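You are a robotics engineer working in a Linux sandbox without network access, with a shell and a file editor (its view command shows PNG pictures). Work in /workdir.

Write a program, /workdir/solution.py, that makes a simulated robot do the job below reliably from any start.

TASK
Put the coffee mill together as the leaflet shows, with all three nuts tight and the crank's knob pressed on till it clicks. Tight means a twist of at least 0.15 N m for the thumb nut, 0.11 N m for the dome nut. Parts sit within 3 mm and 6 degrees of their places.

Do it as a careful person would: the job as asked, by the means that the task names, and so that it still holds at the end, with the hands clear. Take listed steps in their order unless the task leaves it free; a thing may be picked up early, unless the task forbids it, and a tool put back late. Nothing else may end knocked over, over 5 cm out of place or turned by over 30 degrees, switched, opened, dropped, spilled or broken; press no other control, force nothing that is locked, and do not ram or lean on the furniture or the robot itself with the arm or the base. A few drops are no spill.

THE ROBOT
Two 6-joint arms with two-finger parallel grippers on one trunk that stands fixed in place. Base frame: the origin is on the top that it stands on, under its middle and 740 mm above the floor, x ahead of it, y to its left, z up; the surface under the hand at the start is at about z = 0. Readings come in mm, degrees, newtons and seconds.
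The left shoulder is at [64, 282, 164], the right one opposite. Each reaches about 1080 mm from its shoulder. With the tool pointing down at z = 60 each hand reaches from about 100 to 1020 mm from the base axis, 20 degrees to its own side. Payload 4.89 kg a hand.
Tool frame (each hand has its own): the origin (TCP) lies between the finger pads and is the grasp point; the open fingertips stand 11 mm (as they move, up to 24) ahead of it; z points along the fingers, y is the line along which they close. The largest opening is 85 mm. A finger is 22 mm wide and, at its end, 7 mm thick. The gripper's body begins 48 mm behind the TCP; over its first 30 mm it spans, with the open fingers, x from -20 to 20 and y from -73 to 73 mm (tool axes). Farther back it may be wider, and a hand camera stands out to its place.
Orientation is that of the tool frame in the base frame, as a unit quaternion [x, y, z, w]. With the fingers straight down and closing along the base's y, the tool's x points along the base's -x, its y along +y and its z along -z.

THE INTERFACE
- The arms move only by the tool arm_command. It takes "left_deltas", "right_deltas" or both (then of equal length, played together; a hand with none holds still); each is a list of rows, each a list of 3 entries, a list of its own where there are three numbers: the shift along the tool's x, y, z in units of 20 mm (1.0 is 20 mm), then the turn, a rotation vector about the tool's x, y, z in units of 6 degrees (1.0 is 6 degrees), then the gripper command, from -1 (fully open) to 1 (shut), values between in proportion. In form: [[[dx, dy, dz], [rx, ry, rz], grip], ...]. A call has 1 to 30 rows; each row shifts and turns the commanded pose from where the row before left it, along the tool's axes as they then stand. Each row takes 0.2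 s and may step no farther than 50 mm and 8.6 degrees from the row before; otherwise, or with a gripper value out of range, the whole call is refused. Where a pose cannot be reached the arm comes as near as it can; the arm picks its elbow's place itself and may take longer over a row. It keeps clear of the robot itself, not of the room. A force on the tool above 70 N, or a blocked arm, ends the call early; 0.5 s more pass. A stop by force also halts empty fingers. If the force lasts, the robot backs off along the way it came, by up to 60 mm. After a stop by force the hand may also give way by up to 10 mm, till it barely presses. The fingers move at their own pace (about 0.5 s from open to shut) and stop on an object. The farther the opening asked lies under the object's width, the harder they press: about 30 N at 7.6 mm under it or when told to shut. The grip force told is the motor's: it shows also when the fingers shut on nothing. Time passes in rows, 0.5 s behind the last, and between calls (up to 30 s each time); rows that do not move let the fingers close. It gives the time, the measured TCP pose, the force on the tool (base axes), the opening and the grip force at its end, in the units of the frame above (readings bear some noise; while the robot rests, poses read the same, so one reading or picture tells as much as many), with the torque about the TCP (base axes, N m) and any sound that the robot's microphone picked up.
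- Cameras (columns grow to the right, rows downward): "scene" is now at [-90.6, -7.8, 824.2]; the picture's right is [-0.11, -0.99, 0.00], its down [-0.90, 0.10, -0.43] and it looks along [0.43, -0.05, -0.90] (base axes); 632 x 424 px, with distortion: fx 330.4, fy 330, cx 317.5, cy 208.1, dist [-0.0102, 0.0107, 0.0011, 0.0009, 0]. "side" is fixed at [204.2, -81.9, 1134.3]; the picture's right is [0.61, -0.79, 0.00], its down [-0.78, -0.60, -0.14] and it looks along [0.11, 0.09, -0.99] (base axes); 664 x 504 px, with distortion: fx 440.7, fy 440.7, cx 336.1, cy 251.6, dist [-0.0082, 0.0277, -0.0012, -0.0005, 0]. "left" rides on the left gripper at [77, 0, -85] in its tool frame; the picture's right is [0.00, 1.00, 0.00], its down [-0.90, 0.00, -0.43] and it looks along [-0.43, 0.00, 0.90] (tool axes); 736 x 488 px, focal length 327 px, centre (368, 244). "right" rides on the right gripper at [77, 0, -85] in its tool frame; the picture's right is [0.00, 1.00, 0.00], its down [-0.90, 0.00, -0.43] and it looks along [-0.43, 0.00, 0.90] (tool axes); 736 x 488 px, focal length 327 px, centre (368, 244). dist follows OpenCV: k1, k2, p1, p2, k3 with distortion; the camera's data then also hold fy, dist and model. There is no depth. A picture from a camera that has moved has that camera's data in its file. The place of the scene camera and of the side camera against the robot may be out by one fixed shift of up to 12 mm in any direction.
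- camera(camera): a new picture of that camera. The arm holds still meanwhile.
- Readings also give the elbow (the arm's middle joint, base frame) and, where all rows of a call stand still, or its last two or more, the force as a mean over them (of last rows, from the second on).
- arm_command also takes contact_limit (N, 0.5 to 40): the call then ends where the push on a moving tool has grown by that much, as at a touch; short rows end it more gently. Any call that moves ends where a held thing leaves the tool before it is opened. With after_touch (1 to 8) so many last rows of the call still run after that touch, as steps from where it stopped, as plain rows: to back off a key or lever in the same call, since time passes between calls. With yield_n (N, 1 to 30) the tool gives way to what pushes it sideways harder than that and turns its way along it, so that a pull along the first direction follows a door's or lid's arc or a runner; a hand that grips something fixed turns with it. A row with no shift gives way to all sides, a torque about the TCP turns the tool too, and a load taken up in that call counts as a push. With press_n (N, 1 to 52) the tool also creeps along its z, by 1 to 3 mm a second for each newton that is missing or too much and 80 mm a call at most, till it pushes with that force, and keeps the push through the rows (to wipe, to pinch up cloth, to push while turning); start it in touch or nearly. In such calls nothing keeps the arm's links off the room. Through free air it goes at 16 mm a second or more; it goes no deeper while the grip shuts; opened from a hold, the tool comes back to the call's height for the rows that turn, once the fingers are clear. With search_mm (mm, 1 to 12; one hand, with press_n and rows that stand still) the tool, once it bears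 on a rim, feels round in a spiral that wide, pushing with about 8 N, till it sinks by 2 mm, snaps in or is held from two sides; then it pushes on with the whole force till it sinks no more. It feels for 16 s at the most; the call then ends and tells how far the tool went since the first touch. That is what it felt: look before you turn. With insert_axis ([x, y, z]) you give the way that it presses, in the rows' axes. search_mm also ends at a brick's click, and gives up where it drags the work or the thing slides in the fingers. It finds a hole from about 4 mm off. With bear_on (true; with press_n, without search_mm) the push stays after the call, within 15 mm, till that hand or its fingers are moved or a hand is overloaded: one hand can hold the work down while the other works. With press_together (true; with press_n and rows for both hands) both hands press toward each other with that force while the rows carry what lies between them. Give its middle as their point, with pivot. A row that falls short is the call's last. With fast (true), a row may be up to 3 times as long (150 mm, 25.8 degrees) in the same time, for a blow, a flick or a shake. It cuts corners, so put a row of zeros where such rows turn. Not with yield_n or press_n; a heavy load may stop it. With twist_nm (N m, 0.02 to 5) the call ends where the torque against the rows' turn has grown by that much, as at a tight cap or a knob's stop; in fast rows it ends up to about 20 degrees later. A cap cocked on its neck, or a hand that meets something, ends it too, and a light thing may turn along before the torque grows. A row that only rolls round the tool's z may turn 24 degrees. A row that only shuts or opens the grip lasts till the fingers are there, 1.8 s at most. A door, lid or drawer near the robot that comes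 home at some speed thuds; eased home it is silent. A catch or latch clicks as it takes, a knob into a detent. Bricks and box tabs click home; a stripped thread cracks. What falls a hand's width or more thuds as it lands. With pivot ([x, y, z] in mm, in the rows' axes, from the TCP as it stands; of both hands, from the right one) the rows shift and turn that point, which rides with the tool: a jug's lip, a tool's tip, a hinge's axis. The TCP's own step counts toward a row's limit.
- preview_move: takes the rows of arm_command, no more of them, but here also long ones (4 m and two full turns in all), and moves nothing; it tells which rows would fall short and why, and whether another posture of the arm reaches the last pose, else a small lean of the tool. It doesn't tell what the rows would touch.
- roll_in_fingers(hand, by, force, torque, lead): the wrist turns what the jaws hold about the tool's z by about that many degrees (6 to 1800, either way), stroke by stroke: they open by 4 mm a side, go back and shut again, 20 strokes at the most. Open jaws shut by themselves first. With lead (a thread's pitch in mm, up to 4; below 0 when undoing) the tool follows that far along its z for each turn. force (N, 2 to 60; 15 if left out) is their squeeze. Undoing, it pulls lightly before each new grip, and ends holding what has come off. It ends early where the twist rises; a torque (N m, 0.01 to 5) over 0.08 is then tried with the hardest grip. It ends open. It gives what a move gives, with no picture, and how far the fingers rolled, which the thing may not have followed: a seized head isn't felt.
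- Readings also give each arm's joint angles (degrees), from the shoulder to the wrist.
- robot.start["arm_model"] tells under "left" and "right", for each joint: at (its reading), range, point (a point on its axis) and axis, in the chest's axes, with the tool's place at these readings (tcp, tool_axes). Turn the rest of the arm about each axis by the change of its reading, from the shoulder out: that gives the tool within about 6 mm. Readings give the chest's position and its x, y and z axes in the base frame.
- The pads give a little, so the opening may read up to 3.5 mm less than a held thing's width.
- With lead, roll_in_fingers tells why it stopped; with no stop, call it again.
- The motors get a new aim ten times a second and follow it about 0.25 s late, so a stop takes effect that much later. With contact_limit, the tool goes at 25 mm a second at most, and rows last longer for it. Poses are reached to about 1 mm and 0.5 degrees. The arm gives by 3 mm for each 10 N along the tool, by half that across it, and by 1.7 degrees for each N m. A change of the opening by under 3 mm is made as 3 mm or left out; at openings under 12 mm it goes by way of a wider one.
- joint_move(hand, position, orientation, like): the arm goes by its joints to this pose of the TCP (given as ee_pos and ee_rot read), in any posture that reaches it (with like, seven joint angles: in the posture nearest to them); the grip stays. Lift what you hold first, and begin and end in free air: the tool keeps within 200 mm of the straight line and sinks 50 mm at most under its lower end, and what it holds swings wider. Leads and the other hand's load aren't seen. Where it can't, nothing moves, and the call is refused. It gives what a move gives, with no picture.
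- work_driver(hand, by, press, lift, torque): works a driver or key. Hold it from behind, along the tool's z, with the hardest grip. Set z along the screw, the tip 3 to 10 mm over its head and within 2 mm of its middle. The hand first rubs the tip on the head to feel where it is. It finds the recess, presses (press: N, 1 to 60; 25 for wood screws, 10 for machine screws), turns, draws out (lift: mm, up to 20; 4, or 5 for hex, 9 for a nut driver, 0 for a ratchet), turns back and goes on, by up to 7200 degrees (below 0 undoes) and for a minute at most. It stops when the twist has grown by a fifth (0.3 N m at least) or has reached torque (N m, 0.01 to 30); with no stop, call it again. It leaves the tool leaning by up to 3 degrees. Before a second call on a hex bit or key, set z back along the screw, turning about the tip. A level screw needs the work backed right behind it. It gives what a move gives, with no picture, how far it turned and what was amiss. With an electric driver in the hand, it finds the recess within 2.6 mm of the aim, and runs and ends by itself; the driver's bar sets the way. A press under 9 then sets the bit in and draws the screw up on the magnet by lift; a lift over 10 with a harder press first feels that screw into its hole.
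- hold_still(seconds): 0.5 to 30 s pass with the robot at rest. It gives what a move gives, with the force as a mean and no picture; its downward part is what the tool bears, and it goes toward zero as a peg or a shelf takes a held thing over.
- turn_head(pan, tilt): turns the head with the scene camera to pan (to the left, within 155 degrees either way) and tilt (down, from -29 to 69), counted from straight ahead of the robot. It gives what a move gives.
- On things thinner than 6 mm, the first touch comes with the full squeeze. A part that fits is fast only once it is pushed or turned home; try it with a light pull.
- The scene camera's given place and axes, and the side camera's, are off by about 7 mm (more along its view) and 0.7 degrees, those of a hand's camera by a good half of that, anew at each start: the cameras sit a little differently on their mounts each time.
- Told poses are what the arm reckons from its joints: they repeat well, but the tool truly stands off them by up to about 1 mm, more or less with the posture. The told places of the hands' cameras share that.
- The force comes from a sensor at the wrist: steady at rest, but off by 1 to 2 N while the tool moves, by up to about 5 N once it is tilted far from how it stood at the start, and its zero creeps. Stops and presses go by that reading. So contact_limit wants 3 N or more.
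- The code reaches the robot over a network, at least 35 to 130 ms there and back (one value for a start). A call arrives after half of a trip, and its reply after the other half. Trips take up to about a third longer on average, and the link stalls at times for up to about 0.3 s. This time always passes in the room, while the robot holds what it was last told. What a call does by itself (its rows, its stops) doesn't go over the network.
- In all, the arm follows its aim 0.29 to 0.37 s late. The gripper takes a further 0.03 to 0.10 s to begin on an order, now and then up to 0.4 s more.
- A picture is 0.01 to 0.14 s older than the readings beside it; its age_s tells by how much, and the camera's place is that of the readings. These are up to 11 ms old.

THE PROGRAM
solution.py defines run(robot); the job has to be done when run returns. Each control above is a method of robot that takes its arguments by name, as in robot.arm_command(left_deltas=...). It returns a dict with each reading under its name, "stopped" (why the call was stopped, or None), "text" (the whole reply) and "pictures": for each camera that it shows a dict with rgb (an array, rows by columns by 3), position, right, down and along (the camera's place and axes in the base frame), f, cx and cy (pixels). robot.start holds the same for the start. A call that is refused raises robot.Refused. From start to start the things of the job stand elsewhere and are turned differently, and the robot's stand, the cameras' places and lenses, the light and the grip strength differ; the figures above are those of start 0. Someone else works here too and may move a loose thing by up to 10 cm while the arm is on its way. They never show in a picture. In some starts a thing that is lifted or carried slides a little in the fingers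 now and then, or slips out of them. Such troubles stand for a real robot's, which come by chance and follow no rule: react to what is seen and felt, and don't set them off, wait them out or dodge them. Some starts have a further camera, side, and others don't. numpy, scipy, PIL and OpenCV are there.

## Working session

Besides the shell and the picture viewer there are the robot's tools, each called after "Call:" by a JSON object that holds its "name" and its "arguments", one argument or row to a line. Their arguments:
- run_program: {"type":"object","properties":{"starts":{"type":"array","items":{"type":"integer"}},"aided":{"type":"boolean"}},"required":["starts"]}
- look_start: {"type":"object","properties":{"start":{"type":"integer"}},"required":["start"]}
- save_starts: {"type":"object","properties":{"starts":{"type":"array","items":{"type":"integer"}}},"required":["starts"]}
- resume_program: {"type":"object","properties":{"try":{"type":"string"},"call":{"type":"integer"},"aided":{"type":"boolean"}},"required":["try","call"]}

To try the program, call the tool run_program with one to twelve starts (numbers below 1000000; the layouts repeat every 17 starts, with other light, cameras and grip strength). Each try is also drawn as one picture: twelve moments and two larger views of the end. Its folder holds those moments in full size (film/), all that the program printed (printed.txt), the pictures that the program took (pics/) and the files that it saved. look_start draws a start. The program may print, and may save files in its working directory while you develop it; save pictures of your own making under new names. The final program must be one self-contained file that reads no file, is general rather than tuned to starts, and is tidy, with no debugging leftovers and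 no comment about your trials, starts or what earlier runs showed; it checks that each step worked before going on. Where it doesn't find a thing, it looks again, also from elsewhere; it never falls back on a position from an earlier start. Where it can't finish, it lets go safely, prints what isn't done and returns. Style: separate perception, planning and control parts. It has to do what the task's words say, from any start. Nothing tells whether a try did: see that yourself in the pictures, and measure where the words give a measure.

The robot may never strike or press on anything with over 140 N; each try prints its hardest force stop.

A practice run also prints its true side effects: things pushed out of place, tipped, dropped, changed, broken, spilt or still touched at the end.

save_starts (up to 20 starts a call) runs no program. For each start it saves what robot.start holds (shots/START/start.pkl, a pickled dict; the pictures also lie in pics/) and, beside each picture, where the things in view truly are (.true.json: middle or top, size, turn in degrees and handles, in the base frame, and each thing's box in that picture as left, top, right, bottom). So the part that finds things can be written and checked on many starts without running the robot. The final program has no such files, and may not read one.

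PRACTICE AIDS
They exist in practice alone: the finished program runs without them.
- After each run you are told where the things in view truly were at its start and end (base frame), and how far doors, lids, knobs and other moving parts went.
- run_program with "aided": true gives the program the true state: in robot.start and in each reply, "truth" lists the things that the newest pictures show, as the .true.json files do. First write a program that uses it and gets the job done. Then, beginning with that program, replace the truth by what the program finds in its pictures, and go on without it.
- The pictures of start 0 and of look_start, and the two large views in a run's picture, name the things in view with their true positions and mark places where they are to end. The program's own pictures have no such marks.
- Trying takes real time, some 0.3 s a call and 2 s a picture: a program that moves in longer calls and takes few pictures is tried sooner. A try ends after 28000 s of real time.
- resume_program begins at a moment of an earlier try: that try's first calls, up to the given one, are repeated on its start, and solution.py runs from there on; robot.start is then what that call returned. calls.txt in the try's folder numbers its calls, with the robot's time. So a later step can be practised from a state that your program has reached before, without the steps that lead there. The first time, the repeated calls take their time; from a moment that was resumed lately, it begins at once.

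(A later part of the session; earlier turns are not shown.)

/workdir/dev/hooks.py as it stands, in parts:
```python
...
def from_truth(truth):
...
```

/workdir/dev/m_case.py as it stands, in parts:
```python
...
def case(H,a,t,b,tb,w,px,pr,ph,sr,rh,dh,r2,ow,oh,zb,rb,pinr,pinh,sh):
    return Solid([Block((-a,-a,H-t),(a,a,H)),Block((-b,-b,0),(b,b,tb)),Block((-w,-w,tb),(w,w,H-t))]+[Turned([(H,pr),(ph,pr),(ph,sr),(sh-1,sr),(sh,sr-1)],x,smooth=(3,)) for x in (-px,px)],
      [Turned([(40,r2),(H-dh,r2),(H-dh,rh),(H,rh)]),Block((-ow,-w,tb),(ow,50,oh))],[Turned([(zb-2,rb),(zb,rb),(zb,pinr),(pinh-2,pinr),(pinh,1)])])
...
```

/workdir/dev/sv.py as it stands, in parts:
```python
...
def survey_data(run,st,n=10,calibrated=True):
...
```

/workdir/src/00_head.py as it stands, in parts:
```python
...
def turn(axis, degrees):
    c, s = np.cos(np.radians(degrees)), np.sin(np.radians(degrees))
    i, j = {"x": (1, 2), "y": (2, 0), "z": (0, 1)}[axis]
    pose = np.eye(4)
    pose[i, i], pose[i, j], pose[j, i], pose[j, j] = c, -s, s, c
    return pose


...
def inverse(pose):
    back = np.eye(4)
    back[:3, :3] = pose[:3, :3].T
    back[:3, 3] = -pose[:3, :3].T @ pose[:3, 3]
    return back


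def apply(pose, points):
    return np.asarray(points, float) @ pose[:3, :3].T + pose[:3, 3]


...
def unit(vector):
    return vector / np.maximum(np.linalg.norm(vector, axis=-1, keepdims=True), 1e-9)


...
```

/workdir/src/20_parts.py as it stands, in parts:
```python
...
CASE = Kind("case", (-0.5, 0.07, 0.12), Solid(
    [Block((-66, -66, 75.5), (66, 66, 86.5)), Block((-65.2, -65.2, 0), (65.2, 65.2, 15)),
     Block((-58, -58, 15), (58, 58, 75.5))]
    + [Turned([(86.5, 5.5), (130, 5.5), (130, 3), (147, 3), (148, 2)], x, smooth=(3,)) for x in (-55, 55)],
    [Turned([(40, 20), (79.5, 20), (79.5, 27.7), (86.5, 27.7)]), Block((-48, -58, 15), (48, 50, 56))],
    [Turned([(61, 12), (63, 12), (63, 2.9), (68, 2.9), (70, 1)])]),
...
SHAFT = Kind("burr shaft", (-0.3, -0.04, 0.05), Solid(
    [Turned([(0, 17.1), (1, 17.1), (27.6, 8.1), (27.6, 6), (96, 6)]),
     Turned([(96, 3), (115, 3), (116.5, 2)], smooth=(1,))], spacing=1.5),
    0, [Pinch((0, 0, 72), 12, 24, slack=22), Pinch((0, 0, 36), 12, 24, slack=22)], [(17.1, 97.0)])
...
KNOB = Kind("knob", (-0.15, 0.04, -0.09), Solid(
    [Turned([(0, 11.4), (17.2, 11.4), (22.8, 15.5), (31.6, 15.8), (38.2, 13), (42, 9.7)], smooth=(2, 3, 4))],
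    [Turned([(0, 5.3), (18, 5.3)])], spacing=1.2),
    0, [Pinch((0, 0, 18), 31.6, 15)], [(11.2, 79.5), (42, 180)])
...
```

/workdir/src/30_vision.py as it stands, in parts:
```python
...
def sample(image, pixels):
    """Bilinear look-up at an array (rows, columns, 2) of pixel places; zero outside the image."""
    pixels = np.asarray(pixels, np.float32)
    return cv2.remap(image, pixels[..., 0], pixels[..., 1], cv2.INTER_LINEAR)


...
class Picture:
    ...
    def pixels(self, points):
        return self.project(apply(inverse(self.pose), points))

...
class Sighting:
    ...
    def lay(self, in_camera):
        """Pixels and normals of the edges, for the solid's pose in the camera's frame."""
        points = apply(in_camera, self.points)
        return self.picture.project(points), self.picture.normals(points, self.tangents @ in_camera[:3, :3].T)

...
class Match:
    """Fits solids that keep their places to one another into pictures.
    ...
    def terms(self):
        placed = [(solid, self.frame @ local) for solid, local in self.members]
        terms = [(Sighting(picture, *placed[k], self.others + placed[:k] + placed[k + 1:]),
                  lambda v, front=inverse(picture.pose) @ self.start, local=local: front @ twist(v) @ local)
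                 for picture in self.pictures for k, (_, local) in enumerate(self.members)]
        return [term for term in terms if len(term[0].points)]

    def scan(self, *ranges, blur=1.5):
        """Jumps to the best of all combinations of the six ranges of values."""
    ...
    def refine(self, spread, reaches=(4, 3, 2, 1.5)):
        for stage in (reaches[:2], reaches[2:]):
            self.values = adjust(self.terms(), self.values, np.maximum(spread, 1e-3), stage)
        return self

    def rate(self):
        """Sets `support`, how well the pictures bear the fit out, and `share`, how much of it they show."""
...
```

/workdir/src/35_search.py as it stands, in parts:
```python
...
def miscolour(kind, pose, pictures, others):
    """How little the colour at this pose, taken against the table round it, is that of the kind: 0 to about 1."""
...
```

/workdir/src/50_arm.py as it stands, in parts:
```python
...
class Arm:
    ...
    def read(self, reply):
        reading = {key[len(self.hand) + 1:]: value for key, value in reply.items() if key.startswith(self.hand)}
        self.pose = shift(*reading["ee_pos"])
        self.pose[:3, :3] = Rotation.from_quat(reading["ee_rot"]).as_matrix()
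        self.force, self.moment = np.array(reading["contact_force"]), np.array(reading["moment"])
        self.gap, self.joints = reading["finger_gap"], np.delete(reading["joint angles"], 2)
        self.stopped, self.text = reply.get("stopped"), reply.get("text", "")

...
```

```bash
cd /workdir && cat src/70_job.py dev/exp5.py
```

```text
class Seat(typing.NamedTuple):
    """Where a part goes: its poses in the frame of its `base`, the grasps for it and the heights to look from."""
    poses: list
    grasps: list
    looks: tuple = ()
    base: Kind = CASE


def spun(pose, angles=range(0, 360, 15)):
    return [pose @ turn("z", angle) for angle in angles]


SEATS = {
    DRAWER: Seat([shift(0, -18, 15)], [Grasp(wall.turned(), -20, 0, 2) for wall in DRAWER.pinches[:2]]),
    SHAFT: Seat(spun(shift(z=62)), [Grasp(SHAFT.pinches[0])], (34,)),
    RING: Seat(spun(shift(z=79.5), (0, 180)), [Grasp(RING.pinches[0], -21, 0, -9)], (112, 20)),
    HOPPER: Seat(spun(shift(z=86.5), (-20, 0, 20, 160, 180, 200)), [Grasp(p) for p in HOPPER.pinches], (106, 26)),
    BRIDGE: Seat(spun(shift(z=130), (0, 180)), [Grasp(BRIDGE.pinches[0])], (64, 24)),
    THUMB_NUT: Seat(spun(shift(55, 0, 139)), [Grasp(THUMB_NUT.pinches[0])], (28, 16)),
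    BUSH: Seat(spun(shift(z=139)), [Grasp(BUSH.pinches[0])], (54,)),
    WHEEL: Seat(spun(shift(z=148)), [Grasp(WHEEL.pinches[0])], (45,)),
    CRANK: Seat([flat_pose(0, 0, 90, 156)], [Grasp(CRANK.pinches[0]), Grasp(CRANK.pinches[0].turned())], (38, 27)),
    DOME_NUT: Seat(spun(shift(z=168)), [Grasp(DOME_NUT.pinches[0])], (28, 17)),
    KNOB: Seat(spun(shift(85, 0, 10)), [Grasp(KNOB.pinches[0])], (34, 23), CRANK),
}
STUDS = [SEATS[THUMB_NUT]._replace(poses=spun(shift(x, 0, 139))) for x in (55, -55)]
CRANK_HOLDS = [Grasp(Pinch((85, 0, 1), 20, 9, 180 + swing, slack=22, cost=abs(swing) / 60), lean, 2, 6)
               for swing in (0, 14, -14) for lean in (58, 66)]
CRANK_TURNS = [Grasp(CRANK.pinches[1]), Grasp(CRANK.pinches[1].turned())]


def drawer_lane(case_pose):
    """Where the drawer is held before the case, and the shifts that the hand makes from there."""
    steps = [(0, 82, 0), (44, -15, 50), (-44, -15, 50), (44, 55, 0), (-44, 55, 0)]
    return [(case_pose @ shift(0, -138, 16), 0.0)], [case_pose[:3, :3] @ step for step in steps]


class Assembly(Workshop):
    """The leaflet's steps."""

    def calibrate(self):
        """Learns how each hand's camera sits, from the case seen at three turns of the wrist."""
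        case = self.one(CASE)
        for arm in self.arms:
            pictures = self.look_round(arm, (*case.pose[:2, 3], 210))
            calibrate_on_fingers(pictures)
            self.spot_mill(pictures, 8)
            pose = calibrate_on_solid(pictures, CASE.solid, case.pose, self.scenery([case]))
            case.local = flat_pose(*pose[:2, 3], yaw_of(pose), pose[2, 3])

    def spot_mill(self, pictures, within=4):
        """Measures where the mill stands and, once the crank is on, which way that points."""
        case, crank = self.one(CASE), self.one(CRANK)
        if not (self.spot(case, pictures, within) or self.spot(case, pictures, 14)):
            raise Lost(case, "is no longer in its place")
        if crank.holder is case:
            match = Match([(CRANK.solid, crank.pose)], crank.pose, pictures, self.scenery([crank]))
            known = copy.copy(match).refine((0.3, 0.3, 0.3, 0, 0, 2)).rate()
            match.scan(0, 0, 0, 0, 0, np.arange(-180, 180, 1.5)).refine((0.3, 0.3, 0.3, 0, 0, 2)).rate()
            match = match if match.support > known.support + 0.12 else known
            crank.local = flat_pose(0, 0, yaw_of(inverse(case.pose) @ match.pose), crank.local[2, 3])

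    def inspect(self):
        """Measures the mill from above."""
        picture = self.hover((*self.one(CASE).pose[:2, 3], 250)).look()
        self.spot_mill([picture], 8)
        return picture

    # -- case and drawer ------------------------------------------------------

    def choose_stand(self):
        """A pose for the case at which the mill can be built, and the parts that have to make way first."""
        case = self.one(CASE)
        loose = [thing for thing in self.things if thing is not case]
        movable = functools.cache(lambda thing: self.errand(thing, loose).within_reach())
        for pose, in_the_way in itertools.islice(stands(case, loose, self.room(self.things)), 600):
            room = self.room(in_the_way + [case, self.one(DRAWER)])
            reaches = self.reaches(room)
            works = [Stop([(pose @ place, 0.0) for place in SEATS[kind].poses[::3]], room, reaches)
                     .holds(SEATS[kind].grasps[0]) for kind in (RING, THUMB_NUT, KNOB)]
            if any(sum(min(hold[0] for hold in holds) < 1.5 for holds in work.values()) < 2 for work in works):
                continue
            places, way = drawer_lane(pose)
            lane = Stop(places, room, reaches, way)
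            if not any(hold[0] < 1.5 for grasp in SEATS[DRAWER].grasps
                       for holds in lane.holds(grasp).values() for hold in holds):
                continue
            mill = [Thing(CASE, pose)] + [Thing(kind, pose @ SEATS[kind].poses[0]) for kind in (HOPPER, CRANK)]
            in_the_way += [thing for thing in loose if thing not in in_the_way
                           and np.linalg.norm(thing.pose[:2, 3] - pose[:2, 3]) < 190
                           and not self.errand(thing, self.things, mill).within_reach()]
            if all(map(movable, in_the_way)) and (np.allclose(pose, case.footing) or self.case_move(pose, in_the_way)):
                return pose, in_the_way
        raise StepFailed("there is no place for the case with room for the drawer before it")

    def case_move(self, pose, without=()):
        errand = self.errand(self.one(CASE), without)
        return cheapest_transfer(errand.here, errand.stop([(pose, 0.0)]), CASE.grasps[:12])

    def place_case(self):
        """Stands the case where both hands reach it, with a free lane before its opening."""
        case = self.one(CASE)
        pose, in_the_way = self.choose_stand()
        self.reserved = [Thing(CASE, pose), Thing(DRAWER, pose @ shift(y=-138))]
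        for thing in in_the_way:
            self.move_aside(thing)
        if not np.allclose(pose, case.footing):
            plan = self.case_move(pose)
            if plan is None:
                raise StepFailed("no hand can move the case")
            self.carry(case, plan)
            self.inspect()

    def fit_drawer(self):
        """Slides the drawer most of the way in by its side wall, then pushes it home by its knob."""
        case, drawer, seat = self.one(CASE), self.one(DRAWER), SEATS[DRAWER]
        if drawer.holder is not case:
            self.slide_drawer(case, drawer, seat)
        reaches = self.reaches(self.room())
        pushes = [(arm, [case.pose @ tool_pose((0, y, 32), yaw, lean) @ shift(z=-Gripper.tip(0))
                         for y in (drawer.local[1, 3] - 87, -93)])
                  for arm in self.arms for yaw, lean in ((-90, -20), (-90, -35), (90, 30))]
        efforts = [reaches[arm].effort(way + [raised(way[0], 60)])[0] + arm.parked for arm, way in pushes]
        arm, (start, end) = pushes[np.argmin(efforts + np.arange(len(pushes)) % 3)]
        self.travel(arm, start, 0)
        for _ in range(3):
            if arm.feel(end, force=10.0, step=3.0) or np.linalg.norm(arm.pose[:3, 3] - end[:3, 3]) < 5:
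                break
        arm.move(shift(*case.pose[:3, 1] * -14) @ arm.aim, raised(start, 70))
        drawer.local = seat.poses[0]
        picture = arm.look()
        self.spot_mill([picture], 6)
        match = Match([(DRAWER.solid, drawer.pose)], drawer.pose, [picture], self.scenery([drawer]))
        match.scan(0, np.arange(-50, 2.1, 1.0), 0, 0, 0, 0).refine((0.5, 2, 0.5, 0, 0, 0.5)).rate()
        out = -(inverse(drawer.pose) @ match.pose)[1, 3]
        if out > 2:
            drawer.local = drawer.local @ shift(y=-out)
            raise StepFailed(f"the drawer still stands {out:.0f} mm out")
        self.reserved = []

    def slide_drawer(self, case, drawer, seat):
        arm = self.fetch(drawer, seat.grasps, *drawer_lane(case.pose)).arm

        def at(y, z):
            return case.pose @ shift(0, y, z) @ inverse(drawer.local)

        self.travel(arm, at(-140, 22))
        for lift in (16, 17, 15):
            picture = arm.look()
            self.gauge_carried(arm, picture)
            self.spot_mill([picture])
            arm.feel(at(-140, lift), at(-135, lift))
            arm.feel(at(-132, lift), at(-58, lift), force=7.0)
            self.check_hold(arm)
            if (inverse(case.pose) @ drawer.pose)[1, 3] > -80:
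                self.release(arm, case, case.pose @ shift(0, (inverse(case.pose) @ drawer.pose)[1, 3], 15))
                arm.move(shift(*case.pose[:3, :3] @ (0, -12, 40)) @ arm.aim)
                return
            arm.move(at(-140, lift), at(-140, 22))
        raise StepFailed("the drawer does not go into its opening")

    # -- parts that are set on from above -------------------------------------

    def bring(self, thing, seat, costs=None):
        """Fetches the part and holds it over its seat; returns the arm and the chosen pose on the seat."""
        base = self.one(seat.base)
        places = [(base.pose @ pose, cost) for pose, cost in zip(seat.poses, costs or itertools.repeat(0.0))]
        plan = self.fetch(thing, seat.grasps, places, [(0, 0, seat.looks[0])])
        self.travel(plan.arm, raised(plan.goal, seat.looks[0]) @ inverse(thing.local))
        return plan.arm, inverse(base.pose) @ plan.goal

    def over(self, arm, seat, place, height):
        """The tool pose that holds the part at a height over its seat."""
        return raised(self.one(seat.base).pose @ place, height) @ inverse(self.load(arm).local)

    def standoff(self, arm, seat, place):
        """How far the held part is above its seat."""
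        self.check_hold(arm)
        return (inverse(self.one(seat.base).pose @ place) @ self.load(arm).pose)[2, 3]

    def measure(self, arm, pictures=(), strict=False):
        """Measures the held part and the mill; with `strict`, a part that has slid has to be taken anew."""
        picture = arm.look()
        slid = self.gauge_carried(arm, picture)
        self.spot_mill([*pictures, picture])
        if slid and strict:
            raise StepFailed(f"the {self.load(arm).kind.name} has slid in the fingers")
        return picture

    def lower(self, arm, seat, place, pictures=(), strict=False):
        """Lowers the part, correcting at each height to look from, till it meets something; returns its standoff."""
        for upper, under in zip(seat.looks, seat.looks[1:] + (-6,)):
            self.measure(arm, pictures, strict)
            if not arm.feel(self.over(arm, seat, place, upper - 2), self.over(arm, seat, place, under), force=4.0):
                break
        return self.standoff(arm, seat, place)

    def leave(self, arm, thing, pose):
        """Lets go of a part that sits on the mill, and checks in a picture that it stays."""
        case = self.one(CASE)
        thing.hand_to(case, pose)
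        arm.jaws(arm.grasp.opening)
        arm.move(raised(arm.aim, 60))
        picture = arm.look()
        self.spot_mill([picture])
        match = Match([(thing.kind.solid, thing.pose)], thing.pose, [picture], self.scenery([thing]))
        if match.scan(*[np.arange(-2, 2.1, 1.0)] * 2, 0, 0, 0, 0).rate().support < 0.15 and match.share > 0.2:
            thing.hand_to(None)
            raise Lost(thing, "has not stayed in its place")

    def fit(self, kind, seat=None, costs=None):
        """Sets a part on its seat; where it hangs up, feels round for the way down, and else tries anew."""
        thing, seat = self.one(kind), seat or SEATS[kind]
        arm, place = self.bring(thing, seat, costs)
        for attempt, swing in enumerate((0, 0, 15, -15) if kind is CRANK else (0, 0, 0)):
            aim = place @ turn("z", swing)
            gap = self.lower(arm, seat, aim)
            if gap > 2.5:
                arm.press(10, search_mm=2 + min(attempt, 2))
                gap = self.standoff(arm, seat, aim)
            if -5 < gap < 2.5 + attempt:
                return self.leave(arm, thing, self.one(CASE).pose @ aim)
            arm.move(raised(arm.aim, max(0, seat.looks[0] - gap)))
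        raise StepFailed(f"the {kind.name} stays {gap:.0f} mm above its seat")

    def fit_crank(self):
        """Sets the crank on the shaft's square, pointing sideways so that a hand can hold it later."""
        case, shaft = self.one(CASE), self.one(SHAFT)
        arm = min(self.arms, key=lambda arm: arm.parked)
        pictures = self.look_round(arm, (*case.pose[:2, 3], 190))
        self.spot_mill(pictures)
        angle = square_angle(case.pose @ SEATS[SHAFT].poses[0], pictures, self.scenery())
        poses = [flat_pose(0, 0, angle + quarter, 156) for quarter in range(0, 360, 90)]
        costs = [0.0 if self.crank_holds(case.pose @ pose) else 3.0 for pose in poses]
        self.fit(CRANK, SEATS[CRANK]._replace(poses=poses), costs)

    def crank_holds(self, pose):
        """The ways, best first, as (cost, arm, grasp), to hold the crank while the other hand turns the dome nut."""
        room, found = self.room(self.group(self.one(CASE))), []
        reaches = self.reaches(room)
        for arm, grasp in itertools.product(self.arms, CRANK_HOLDS):
            turner = self.other(arm).kinematics
            joints = turner.solve(tool_pose((*pose[:2, 3], 205), 90 * turner.side))
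            if joints is not None and room.crowding([pose @ grasp.tool], grasp.opening)[0] < np.inf:
                sweep = np.vstack([turner.links(np.r_[joints[:5], spin]) for spin in range(-160, 161, 20)])
                tool = pose @ grasp.tool
                cost = max(Reach(arm.kinematics, sweep, room).effort([tool])[0],
                           reaches[arm].effort([tool, raised(tool, 50)])[0])
                found.append((cost + grasp.cost - CRANK_HOLDS[0].cost, arm, grasp))
        return sorted((hold for hold in found if hold[0] < 2.8), key=lambda hold: hold[0])

    def turn_crank(self, angle):
        """Turns the crank by its arm till it points along `angle` in the case's frame."""
        case, crank = self.one(CASE), self.one(CRANK)
        for _ in range(5):
            left = wrap(angle - yaw_of(crank.local))
            if abs(left) < 1.2:
                return
            reaches = self.reaches(self.room())
            arcs = [(arm, grasp, *reaches[arm].stretch([crank.pose @ turn("z", part) @ grasp.tool
                                                        for part in np.linspace(0, left, 2 + int(abs(left) / 7))]))
                    for arm in self.arms for grasp in CRANK_TURNS]
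            arm, grasp, count, _ = max(arcs, key=lambda arc: arc[2] - (arc[3] + 0.5 * arc[0].parked) / 10)
            self.travel(arm, raised(crank.pose @ grasp.tool, 55), grasp.opening)
            self.spot_mill([arm.look()])
            self.grip(arm, crank, grasp, 50)
            parts = np.linspace(0, wrap(angle - yaw_of(crank.local)), 2 + int(abs(left) / 7))[:count]
            arm.play([crank.pose @ turn("z", part) @ inverse(crank.pose) @ arm.aim for part in parts])
            crank.local = crank.local @ turn("z", parts[-1])
            arm.jaws(grasp.opening)
            arm.move(raised(arm.aim, 70))
            self.spot_mill([arm.look()])
        raise StepFailed("the crank does not come to point as the leaflet shows")

    # -- nuts and knob --------------------------------------------------------

    def start_nut(self, arm, nut, seat, place):
        """Sets the held nut on its stud and turns it under a light push till a light pull shows that it has caught."""
        for attempt in range(3):
            first = self.measure(arm, strict=True)
            swing = -Arm.STROKE / 2 - arm.wound
            arm.spin(swing, 0)
            place, free = place @ turn("z", -swing), arm.force[2]
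            gap = self.lower(arm, seat, place, [first], strict=True)
            if attempt:
                arm.press(6, search_mm=2)
            axis = flat_pose(*nut.pose[:2, 3])
            arm.press(4, [axis @ turn("z", -part) @ inverse(axis) @ arm.aim for part in np.linspace(0, Arm.STROKE, 40)])
            self.check_hold(arm)
            place, seated = place @ turn("z", -Arm.STROKE), arm.pose
            arm.move(raised(seated, 2.5))
            if arm.force[2] < free - 2.5:
                arm.move(seated)
                return nut.hand_to(self.one(CASE))
            arm.move(raised(seated, seat.looks[0] - gap))
        raise StepFailed(f"the {nut.kind.name} does not catch on its thread")

    def tighten(self, arm, nut, seat, torque):
        """Runs down a nut that the fingers are at, in long strokes while it turns freely, and tightens it."""
        grasp = arm.grasp = seat.grasps[0]

        def centred():
            return nut.pose @ turn("z", tool_yaw(arm.aim) - tool_yaw(nut.pose)) @ grasp.tool

        for _ in range(10):
            nut.local = flat_pose(*nut.local[:2, 3], z=nut.local[2, 3])
            arm.spin(-Arm.STROKE / 2 - arm.wound, grasp.width + 10, centred())
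            free = arm.spin(Arm.STROKE, 0, twist_nm=0.06)
            if arm.gap < grasp.width - 6:
                nut.hand_to(None)
                raise Lost(nut, "has come off its stud")
            nut.local[2, 3] = max(seat.poses[0][2, 3], nut.local[2, 3] - (arm.wound + Arm.STROKE / 2) / 360)
            if not free:
                break
        arm.spin(-75 - arm.wound, grasp.width + 10, centred())
        for _ in range(4):
            arm.roll(1800, force=15, torque=torque, lead=1.0)
            if "torque asked" in arm.text:
                return self.leave(arm, nut, self.one(CASE).pose @ seat.poses[0])
        raise StepFailed(f"the {nut.kind.name} does not come tight")

    def fit_thumb_nut(self, seat):
        case = self.one(CASE)
        nut = min((thing for thing in self.things if thing.kind is THUMB_NUT and thing.holder is None),
                  key=lambda thing: np.linalg.norm((case.pose @ seat.poses[0] - thing.pose)[:2, 3]))
        arm, place = self.bring(nut, seat)
        self.start_nut(arm, nut, seat, place)
        self.tighten(arm, nut, seat, 0.22)

    def fit_dome_nut(self):
        """One hand keeps the crank from turning while the other screws the nut on."""
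        case, crank, nut, seat = self.one(CASE), self.one(CRANK), self.one(DOME_NUT), SEATS[DOME_NUT]
        if not self.crank_holds(crank.pose):
            swings = (swing for swing in sorted(range(-180, 180, 15), key=abs)
                      if all(self.crank_holds(crank.pose @ turn("z", swing + play)) for play in (-4, 4)))
            self.turn_crank(yaw_of(crank.local) + next(swings, 0))
        holds = self.crank_holds(crank.pose)
        if not holds:
            raise StepFailed("no hand can hold the crank")
        _, holder, grasp = holds[0]
        arm = self.other(holder)
        plan = self.fetch(nut, seat.grasps, [(case.pose @ pose, 0.0) for pose in seat.poses], [(0, 0, 100)], [arm])
        place = inverse(case.pose) @ plan.goal
        self.travel(arm, self.over(arm, seat, place, 60))
        self.measure(arm, strict=True)
        self.travel(holder, raised(crank.pose @ grasp.tool, 45), grasp.opening)
        self.grip(holder, crank, grasp, 40)
        self.travel(arm, self.over(arm, seat, place, seat.looks[0]), alone=False)
        self.start_nut(arm, nut, seat, place)
        self.tighten(arm, nut, seat, 0.17)
        self.travel(arm, arm.parking, alone=False)
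        holder.jaws(grasp.opening)

    def fit_knob(self):
        """Presses the knob on the crank's pin, ever harder, till it clicks."""
        knob, seat = self.one(KNOB), SEATS[KNOB]
        arm, place = self.bring(knob, seat)
        self.lower(arm, seat, place, strict=True)
        for force in range(12, 53, 8):
            arm.press(force)
            clicked = arm.heard("click")
            self.standoff(arm, seat, place)
            arm.look()
            if clicked:
                break
        self.leave(arm, knob, self.one(CRANK).pose @ place)
def fixed_from_truth(truth):
    mask=np.zeros(Room.CHART.shape,np.uint8); x,y=np.moveaxis(Room.CHART.places,-1,0)
    for t in truth:
        if t['name'] in NAMES or t['size'][0]>600 or t['size'][1]>600: continue
        P=flat_pose(*t['centre'][:2],t['yaw']); q=apply(inverse(P),np.dstack([Room.CHART.places,np.zeros(Room.CHART.shape)]))
        mask|=(abs(q[...,0])<t['size'][0]/2)&(abs(q[...,1])<t['size'][1]/2)
    mask|=(abs(y)>540)&(x>290)
    big=cv2.morphologyEx(mask,cv2.MORPH_OPEN,np.ones((61,61),np.uint8))
    d=cv2.distanceTransform(big,cv2.DIST_L2,3)*1.5
    return np.maximum((mask>big)*55,big*np.minimum(4+2.7*d,280)).astype(np.float32)
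def begin(shop):
    for arm in shop.arms: arm.move(tool_pose((450,-300*arm.kinematics.side,max(330,arm.pose[2,3]))))
def truth_recover(shop,e):
    for arm in shop.arms:
        if not shop.load(arm) and arm.opening<1 and arm.gap>1: arm.jaws(arm.gap+20)
    if isinstance(e,Lost):
        t=e.thing; arm=shop.hover((*np.clip(t.pose[:2,3],(220,-400),(450,400)),300)); arm.look()
        C=[q for q in from_truth(Dev.truth) if q.kind is t.kind and not any(o is not t and o.kind is t.kind and np.linalg.norm((o.pose-q.pose)[:2,3])<10 for o in shop.things)]
        if C and t.holder is None: t.local=C[0].pose
    for arm in shop.arms:
        if shop.load(arm): shop.put_away(arm)
def run(robot):
    shop=Dev.shop=Assembly(Spy(robot)); shop.things=from_truth(robot.start["truth"]); shop.depth=max(610,max(t.pose[0,3] for t in shop.things)+75)
    shop.fixed=np.maximum(shop.fixed,fixed_from_truth(robot.start['truth']))
    P=functools.partial
    steps=[('cal',shop.calibrate),('case',shop.place_case),('drawer',shop.fit_drawer)]+[(k.name.split()[k is not RING and -1],P(shop.fit,k)) for k in(SHAFT,RING,HOPPER,BRIDGE)]+[(f'nut{k}',P(shop.fit_thumb_nut,s)) for k,s in enumerate(STUDS)]+[('bush',P(shop.fit,BUSH)),('wheel',P(shop.fit,WHEEL)),('crank',shop.fit_crank),('dome',shop.fit_dome_nut),('turn',P(shop.turn_crank,90)),('knob',shop.fit_knob),('turn2',P(shop.turn_crank,90))]
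    try:
        begin(shop)
        for tag,step in steps:
            for k in range(4):
                try: step(); break
                except StepFailed as e:
                    log('TROUBLE',e); print(tag,e)
                    if k==3 or FAKE: raise
                    truth_recover(shop,e)
            checkpoint(shop,tag)
        shop.inspect(); print('ok',Dev.t)
    except Exception as e: log(traceback.format_exc()); print(repr(e))
    flush()
FAKE=False
```

```bash
cd /workdir && cat dev/hooks.py dev/fake.py dev/allfake.sh dev/sv.py dev/exp6.py dev/common.py /tmp/t2.py build.sh
```

```text
# ---------------------------------------------------------------- DEV ONLY
import pickle, time, base64, re, traceback
NAMES={'coffee mill case':CASE,'grounds drawer':DRAWER,'burr shaft':SHAFT,'ring burr':RING,'copper hopper':HOPPER,'mill bridge':BRIDGE,'nylon bush':BUSH,'setting wheel':WHEEL,'mill crank':CRANK,'thumb nut':THUMB_NUT,'dome nut':DOME_NUT,'crank knob':KNOB}
class Dev:
    calls=0; sup=[]; pics=0; events=[]; shop=None; t=0.0; lines=[]; last=None; truth=None; cpu=time.process_time()
def log(*a):
    s=' '.join(str(x) for x in a); open('log.txt','a').write(f'[{Dev.calls} {Dev.t:.0f}s] {s}\n')
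def fmt(v,n=1): return '('+' '.join(f'{x:.{n}f}' for x in np.ravel(v))+')'
class Spy:
    def __init__(s,robot,start=None): s._r=robot; s.start=start or robot.start; s.Refused=robot.Refused
    def __getattr__(s,k):
        f=getattr(s._r,k)
        def call(**kw):
            r=f(**kw); Dev.calls+=1; Dev.t=r.get('time_s',Dev.t)
            if 'truth' in r and k=='camera': Dev.truth=r['truth']
            if k=='camera': log('camera',kw['camera']); return r
            if k=='preview_move': log('preview',r['text'][:150]); return r
            h=kw.get('hand') or ('left' if 'left_deltas' in kw else 'right'); o={a:(fmt(b,2) if isinstance(b,list) else b) for a,b in kw.items() if 'deltas' not in a and a!='hand'}
            extra=[l for l in r['text'].split('\n') if l.strip() and not re.match(r'(time_s|left_|right_|chest|head pan|(left|right) joints allow|.*joints allow a turn)',l)]
            log(k[:4],h[0],len(kw.get(h+'_deltas',[])),o or '','pos',fmt(r[h+'_ee_pos']),'F',fmt(r[h+'_contact_force']),'M',fmt(r[h+'_moment'],2),'gap',r[h+'_finger_gap'],'|',' / '.join(extra)[:420])
            return r
        return call
def state(shop):
    hold=lambda t:None if t.holder is None else t.holder.hand if isinstance(t.holder,Arm) else 'case'
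    return [(t.kind.name,hold(t),t.local.copy()) for t in shop.things]
def restore_things(shop,st):
    K={k.name:k for k in KINDS}; shop.things=[Thing(K[n],l.copy()) for n,h,l in st]
    for t,(n,h,l) in zip(shop.things,st): t.holder=None if h is None else shop.one(CASE) if h=='case' else shop.arms[HANDS.index(h)]
def checkpoint(shop,tag):
    d=dict(call=Dev.calls,things=state(shop),arms=[(a.aim,a.opening,a.mount.error) for a in shop.arms],model={k:shop.robot.start[k] for k in('arm_model','chest position')},depth=shop.depth,fixed=cv2.imencode('.png',shop.fixed.astype(np.uint16))[1],extra={k:v for k,v in vars(shop).items() if isinstance(v,(int,float,bool,str,np.ndarray)) and k not in('fixed',)})
    pickle.dump(d,open(f'ck_{tag}.pkl','wb')); log('CHECKPOINT',tag)
def resume(cls,robot,blob):
    d=pickle.loads(base64.b64decode(blob)); shop=cls(Spy(robot,{**robot.start,**d['model']})); restore_things(shop,d['things']); Dev.calls=d['call']
    for a,(aim,o,m) in zip(shop.arms,d['arms']): a.aim,a.opening,a.mount.error=aim,o,m
    vars(shop).update(d['extra']); shop.fixed=cv2.imdecode(d['fixed'],-1).astype(np.float32); Dev.shop=shop; return shop
_look=Arm.look
def look(arm):
    flush(); p=_look(arm); Dev.last=(p,Dev.calls)
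    Dev.events.append(dict(call=Dev.calls,hand=arm.hand,gap=p.gap,mount=arm.mount.error.copy(),before=state(Dev.shop),tools=[a.pose for a in Dev.shop.arms],middle=getattr(arm.grasp,'middle',None),truth=Dev.truth)); return p
Arm.look=look
def flush():
    if Dev.last is not None:
        Dev.events[-1].update(after=state(Dev.shop),mount=Dev.last[0].mount.error.copy()); Dev.last=None; pickle.dump(Dev.events,open('events.pkl','wb'))
_play=Arm.play
def play(arm,poses,**o): flush(); return _play(arm,poses,**o)
Arm.play=play
def _wrap_measure(name):
    f=getattr(Workshop,name)
    def g(shop,first,*a,**k):
        t=first if isinstance(first,Thing) else shop.load(first); before=t.local.copy(); Dev.sup=[]; r=f(shop,first,*a,**k)
        d=untwist(t.local@inverse(before)); d[:3]=t.local[:3,3]-before[:3,3]
        log('   ',name,t.kind.name,r,'change',fmt(d,2),'at',fmt(t.pose[:3,3]),'sup',*[f'{a:.2f}/{b:.2f}' for a,b in Dev.sup]); return r
    setattr(Workshop,name,g)
_rate=Match.rate
def rate(m): _rate(m); Dev.sup.append((m.support,m.share)); return m
Match.rate=rate
for _n in ('spot','gauge_gripped','gauge_carried'): _wrap_measure(_n)
def from_truth(truth):
    things=[]
    for t in truth:
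        k=NAMES.get(t['name'])
        if k is None: continue
        x,y,_=t['centre']; P=flat_pose(x,y,t['yaw'])
        if k is CRANK: P=P@shift(-41.5)
        if k is KNOB: P=P@turn('z',180)
        if t['tilt']>45: P=P@shift(-k.solid.middle[2])@k.rests[1]
        things.append(Thing(k,P))
    return things
def _wrap_plan():
    f=Workshop.take
    def g(s,thing,p):
        log('TAKE',thing.kind.name,f'{p.arm.hand} cost {p.cost:.1f} lean {p.grasp.lean} touch {p.grasp.touch:.1f} yaw {tool_yaw(p.source@p.grasp.tool):.0f}>{tool_yaw(p.goal@p.grasp.tool):.0f} from {fmt(p.source[:3,3],0)} to {fmt(p.goal[:3,3],0)} cpu {time.process_time()-Dev.cpu:.0f}'); return f(s,thing,p)
    Workshop.take=g
    h=Assembly.standoff
    def k(s,a,*p): r=h(s,a,*p); log('    STANDOFF',s.load(a).kind.name,round(r,1)); return r
    Assembly.standoff=k
_wrap_plan()
_sq=square_angle
def square_angle(*a):
    r=_sq(*a); log('    SQUARE',r); return r
_lv=Assembly.leave
def _leave(s,arm,t,pose):
    try: return _lv(s,arm,t,pose)
    finally: log('    LEAVE',t.kind.name,'sup',*[f'{a:.2f}/{b:.2f}' for a,b in Dev.sup[-3:]],'crank',round(yaw_of(s.one(CRANK).local),1))
Assembly.leave=_leave
# kinematic stand-in for the robot: checks planning and control flow offline
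import pickle,sys,time,os
exec(compile(open('/workdir/solution.py').read(),'solution.py','exec'))
import glob,json
def truth_of(st):
    T={}
    for f in glob.glob(f'/workdir/shots/{st%17}/pics/*.true.json'):
        for t in json.load(open(f))['things']: T[(t['name'],tuple(t['centre']))]=t
    T=list(T.values())
    if st==10: T.append(dict(name='setting wheel',centre=[270,-330,4],yaw=0,tilt=0))
    if st==7: [t for t in T if t['name']=='burr shaft'][0]['yaw']=2
    if st==15: T.append(dict(name='crank knob',centre=[250,-400,15],yaw=10,tilt=80))
    return T
class Fake:
    Refused=RuntimeError
    def __init__(s,st):
        s.start=pickle.load(open(f'/workdir/shots/{st}/start.pkl','rb')); s.start['truth']=truth_of(st); s.t=0; s.width={}; s.spins=0; s.gap={h:85.2 for h in HANDS}; s.pose={}; s.kin={h:Kinematics(s.start,h) for h in HANDS}
        for h in HANDS: s.pose[h]=shift(*s.start[h+'_ee_pos']); s.pose[h][:3,:3]=Rotation.from_quat(s.start[h+'_ee_rot']).as_matrix()
    def reply(s,stopped=None):
        r=dict(time_s=s.t,stopped=stopped,text='heard: click')
        for h in HANDS:
            q=s.kin[h].solve(s.pose[h]); assert q is not None,('no ik',h,s.pose[h])
            r.update({h+'_ee_pos':s.pose[h][:3,3],h+'_ee_rot':Rotation.from_matrix(s.pose[h][:3,:3]).as_quat(),h+'_contact_force':[0,0,-3*s.t],h+'_moment':[0,0,0],h+'_finger_gap':s.gap[h],h+'_joint angles':np.insert(q,2,0)})
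        return r
    def arm_command(s,**kw):
        for h in HANDS:
            rows=kw.get(h+'_deltas',[]); assert len(rows)<=30
            for d,r,g in rows:
                assert np.linalg.norm(d)*20<=50 and np.linalg.norm(r)*6<=(24 if abs(r[0])+abs(r[1])+np.linalg.norm(d)<1e-6 else 8.6) and -1<=g<=1,(d,r,g)
                s.pose[h]=s.pose[h]@twist(np.r_[np.array(d)*20,np.array(r)*6]); s.t+=0.2/(1+('left_deltas' in kw and 'right_deltas' in kw)); s.gap[h]=(1-g)*42.5
                assert s.kin[h].solve(s.pose[h]) is not None,('no ik on way',h,s.pose[h])
                if g==1: s.gap[h]=s.width[h]
        s.t+=0.75; s.spins+='twist_nm' in kw; return s.reply('twist' if 'twist_nm' in kw and s.spins%6==0 else None)
    def hold_still(s,**kw): return s.reply()
    def roll_in_fingers(s,hand,**kw): s.t+=30; s.gap[hand]+=8; return {**s.reply(),'text':'torque asked'}
    def camera(s,camera):
        C=s.pose[camera]@Gripper.CAMERA; s.t+=0.65
        return dict(pictures={camera:dict(rgb=np.zeros((488,736,3),np.uint8),f=327.2,cx=368,cy=244,position=C[:3,3],right=C[:3,0],down=C[:3,1],along=C[:3,2])})
def fake_run(st):
    r=Fake(st); Dev.calls=0; Dev.events=[]; open('log.txt','a').write(f'=========== {st}\n')
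    def grip(s,arm,thing,grasp,h): r.width[arm.hand]=grasp.width; return _grip(s,arm,thing,grasp,h)
    Workshop.grip=grip; t0=time.time(); print(st,end=' '); run(r); print('   cpu',round(time.time()-t0))
_grip=Workshop.grip; FAKE=True
Workshop.spot=lambda s,*a,**k:True; Workshop.gauge_carried=lambda s,*a,**k:None; Workshop.gauge_gripped=lambda s,*a,**k:None
def _rate(m): m.support=m.share=0.7; return m
Match.scan=lambda m,*a,**k:m; Match.refine=lambda m,*a,**k:m; Match.rate=_rate
square_angle=lambda pose,*a:float(int(pose[0,3]*77)%90-45)
_st=Assembly.standoff; Assembly.standoff=lambda s,*a:_st(s,*a)+6
calibrate_on_fingers=lambda p:None; calibrate_on_solid=lambda p,s,pose,o:pose
checkpoint=lambda *a:None
if __name__=='__main__':
    D='/tmp/fk'+os.environ.get('K',''); os.makedirs(D,exist_ok=True); os.chdir(D); open('log.txt','w')
    for st in (map(int,sys.argv[1:]) if sys.argv[1:] else range(17)): fake_run(st)
#!/bin/bash
cd /workdir; export OMP_NUM_THREADS=1
K=2 timeout 560 python3 dev/fake.py 9 10 11 12 13 14 15 16 > /tmp/o2.txt 2>&1 &
timeout 560 python3 dev/fake.py 0 1 2 3 4 5 6 7 8 | paste - -; wait; cat /tmp/o2.txt | paste - -
# survey data of a run: pictures with limbs, truth poses
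__name__='m'
exec(open('dev/ev.py').read())
exec(open('dev/hooks.py').read().split('class Dev')[0]); _h=open('dev/hooks.py').read(); exec(_h[_h.index('def from_truth'):_h.index('def _wrap_plan')])
MAST=np.array([[0,0,0,0,0,20,48],[-45,0,80,45,0,80,36],[-5,0,108,-100,0,825,30.]])
def survey_data(run,st,n=10,calibrated=True):
    E=list(load_events(run,st).values()); start=pickle.load(open(f'shots/{st%17}/start.pkl','rb'))
    kin={h:Kinematics(start,h) for h in HANDS}; mounts={h:Mount() for h in HANDS}; P=[]
    for e in E[:n+6]:
        p=loadpic(e['file'],mounts[e['hand']],e['gap']); tools=dict(zip(HANDS,e['tools'])); tools[e['hand']]=p.tool; p.hand=e['hand']
        caps=[MAST]
        for h in HANDS:
            q=kin[h].solve(tools[h]); caps.append(kin[h].links(q)[:6 if h==e['hand'] else None])
        p.limbs=Limbs(np.vstack(caps)); P.append(p)
    for h in HANDS:
        if calibrated: mounts[h].error=[e['mount'] for e in E[:n+6] if e['hand']==h][-1]
        else: calibrate_on_fingers([p for p in P[:n] if p.hand==h])
    T={}
    for e in E[:n+6]:
        for t in e['truth'] or []:
            key=[k for k in T if k[0]==t['name'] and (t['name']!='thumb nut' and t['name'] in NAMES or np.linalg.norm(np.subtract(k[1],t['centre']))<20)]
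            T[key[0] if key else (t['name'],tuple(t['centre']))]=t
    return P[:n],P[n:],list(T.values())
def run(robot):
    shop=Dev.shop=Assembly(Spy(robot)); shop.fixed=np.full(Room.CHART.shape,280,np.float32)
    try:
        for arm in shop.arms: arm.move(arm.parking)
        shop.survey(); shop.things=from_truth(robot.start["truth"]); shop.fixed=Room.mast()
        shop.fixed[int((470+150)/1.5):]=150
        shop.calibrate()
    except Exception as e: log(traceback.format_exc()); print(repr(e))
    flush()
import sys,pickle,json,glob,time,os
exec(open('dev/meas.py').read())
for f in sorted(glob.glob('src/[1-4]*.py')):
    if '10_' not in f: exec(compile(open(f).read(),f,'exec'))
from PIL import Image
def loadpic(png,mount,gap=85.2):
    d=json.load(open(png[:-4]+'.json')); d['rgb']=np.array(Image.open(png).convert('RGB')); return Picture(d,mount,gap)
def truth(st):
    T={}
    for f in glob.glob(f'shots/{st%17}/pics/*.true.json'):
        for t in json.load(open(f))['things']: T[(t['name'],tuple(t['centre']))]=t
    return list(T.values())
exec(open('dev/sv.py').read())
DEBUG=bool(os.environ.get('D')); rows=[]
for st in map(int,sys.argv[1:]):
    P,C,T=survey_data('014',st); things=from_truth(T); t0=time.time()
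    O=Overview(P,(0,-570),(640,570)); known=[]; line=[]
    for kind in KINDS:
        pose=O.find(kind,known,kind.rests)
        if pose is None: line.append(kind.name+' MISSING'); continue
        t=Thing(kind,pose); known.append(t); mid=apply(pose,kind.solid.middle)
        near=min((q for q in things if q.kind is kind),key=lambda t:np.linalg.norm((apply(t.pose,t.kind.solid.middle)-mid)[:2]))
        d=np.linalg.norm((apply(near.pose,kind.solid.middle)-mid)[:2]); dy=wrap(tool_yaw(pose)-tool_yaw(near.pose),kind.period or 360) if kind.period or abs(pose[2,2])<.9 else 0
        bad=d>6 or abs(dy)>8 or abs(pose[2,2]-near.pose[2,2])>.3
        line.append(f'{kind.name[:2]}{O.score*100:.0f}'+(f' BAD({kind.name} {d:.0f} {dy:.0f} {pose[2,2]:.1f})' if bad else ''))
    H=obstacle_heights(P,known,Room.CHART); pickle.dump(([(t.kind.name,t.pose) for t in known],H),open(f'/tmp/world_{st%17}.pkl','wb'))
    print(st,round(time.time()-t0),*line,flush=True)
#!/bin/bash
# usage: build.sh [dev files...]
cd /workdir; cat src/[0-9]*.py "$@" > solution.py; python3 -c "import ast;ast.parse(open('solution.py').read())" && wc -l solution.py
```

```bash
cd /workdir && cat > /tmp/t3.py <<'E'
exec(open('dev/sv.py').read())
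rows=[]
for st in map(int,sys.argv[1:]):
    P,C,T=survey_data('014',st); things=from_truth(T); case=[t for t in things if t.kind is CASE][0]
    for flip in (0,180):
        pose=case.pose@turn('z',flip); tiles=[]
        xs,zs=np.meshgrid(np.arange(-70,70,1.2),np.arange(90,-5,-1.2)); pts=apply(pose,np.dstack([xs,0*xs-58,zs]))
        S=[]
        for p in P+C:
            eye=apply(inverse(pose),p.pose[:3,3]); v=unit(eye-[0,-58,35]); px=p.pixels(pts)
            cl=sample(p.clear,px).mean()
            if -v[1]>0.15 and cl>0.5: S.append((v[1],sample(p.rgb,px)))
        S.sort(key=lambda s:s[0])
        tiles=[cv2.putText(s[1].copy(),'%.2f'%-s[0],(2,12),0,0.4,(255,255,0)) for s in S[:5]]
        tiles+= [np.zeros((80,117,3),np.uint8)]*(5-len(tiles))
        rows.append(np.hstack(tiles))
Image.fromarray(np.vstack([np.hstack(rows[i:i+2]) for i in range(0,len(rows),2)])).save('v/e.png')
E
python3 /tmp/t3.py 17 18 19 20 21 22 23 24 25 26 27 28
```

```text
(no output)
```

View /workdir/v/e.png

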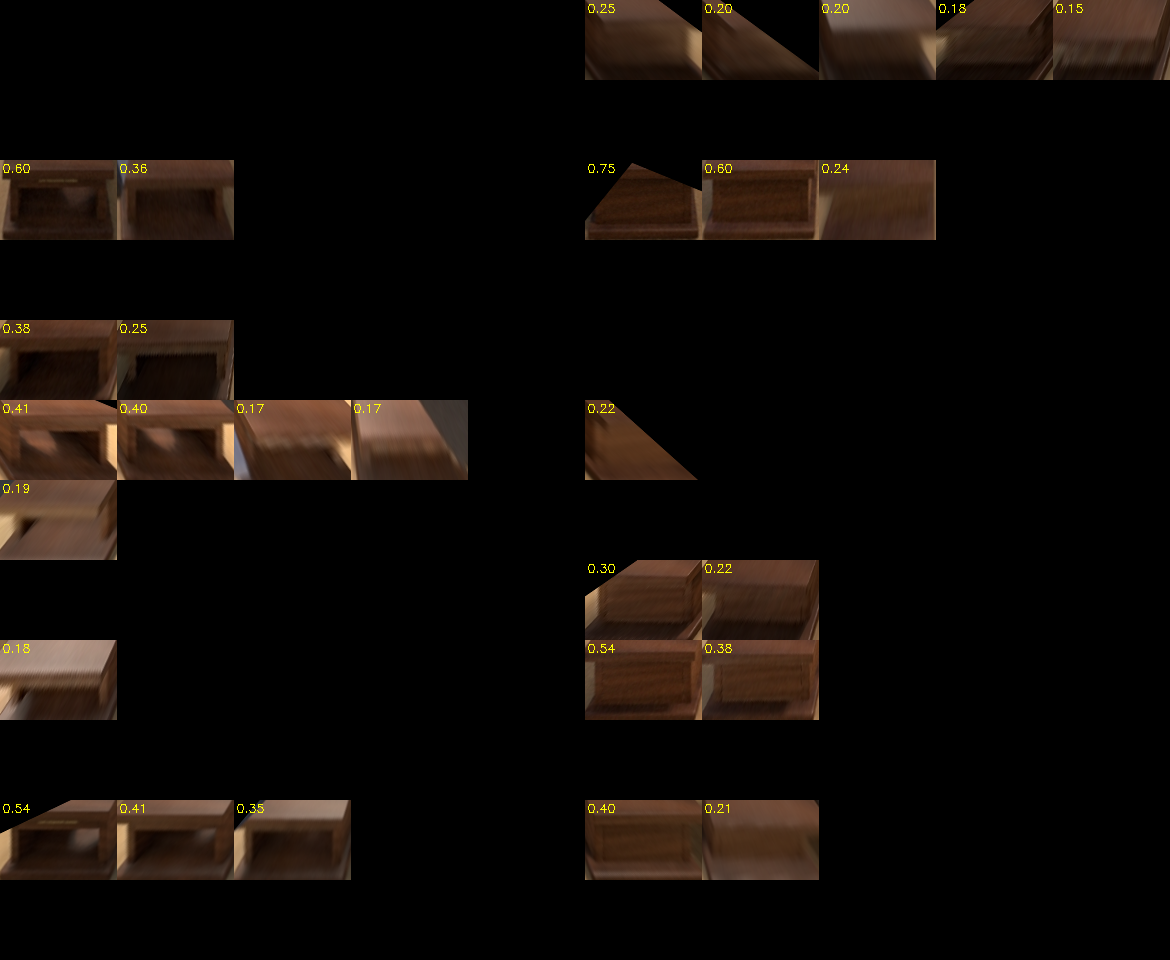

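```bash
cd /workdir && cat > /tmp/t4.py <<'E'
exec(open('dev/sv.py').read())
rows=[]
for st in map(int,sys.argv[1:]):
    P,C,T=survey_data('014',st); things=from_truth(T)
    for k in (KNOB,)+((SHAFT,) if st==24 else ()):
        t=[t for t in things if t.kind is k][0]; others=[(q.kind.solid,q.pose) for q in things if q is not t]
        span=np.arange(-5,5.1,1.0)
        m=Match([(k.solid,t.pose)],t.footing,P,others).scan(span,span,0,0,0,2*span[::2]).refine((2,2,0.1,0,0,2)).rate()
        print(st,k.name,t.pose[:2,3].round(),'sup %.2f'%m.support,'miscol %.2f'%miscolour(k,m.pose,P,others),len(m.terms()))
        tiles=[]
        for s,pl in sorted(m.terms(),key=lambda a:-len(a[0].points))[:4]:
            p=s.picture; c=p.pixels(apply(m.pose,k.solid.middle)); R=30 if k is KNOB else 60
            im=cv2.getRectSubPix(p.rgb,(2*R,2*R),tuple(map(float,c))); im=cv2.resize(im,(150,150),interpolation=cv2.INTER_CUBIC); im2=im.copy()
            for q in s.lay(pl(m.values))[0]: cv2.circle(im2,tuple(np.round((q-c+R)*75/R).astype(int)),0,(0,255,0))
            tiles+=[im] if len(tiles)!=3 else [im2]
        tiles+=[np.zeros((150,150,3),np.uint8)]*(4-len(tiles)); rows.append(np.hstack(tiles))
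rows+=[rows[0]*0]*(len(rows)%2)
Image.fromarray(np.vstack([np.hstack(rows[i:i+2]) for i in range(0,len(rows),2)])).save('v/e.png')
E
python3 /tmp/t4.py 17 18 19 20 21 22 23 24 25 26 27 28
```

```text
17 knob [ 326. -166.] sup 0.49 miscol 0.00 7
18 knob [ 332. -372.] sup 0.46 miscol 0.00 7
19 knob [ 353. -223.] sup 0.48 miscol 0.00 7
20 knob [ 206. -215.] sup 0.37 miscol 0.00 7
21 knob [ 363. -481.] sup 0.48 miscol 0.00 5
22 knob [ 468. -301.] sup 0.49 miscol 0.00 6
23 knob [ 463. -327.] sup 0.49 miscol 0.00 6
24 knob [415. -91.] sup 0.49 miscol 0.00 10
24 burr shaft [ 198. -332.] sup -0.09 miscol 0.04 7
25 knob [ 424. -395.] sup 0.47 miscol 0.00 6
26 knob [ 383. -433.] sup 0.44 miscol 0.00 6
27 knob [ 366. -408.] sup 0.42 miscol 0.00 6
28 knob [ 267. -197.] sup 0.50 miscol 0.00 7
```

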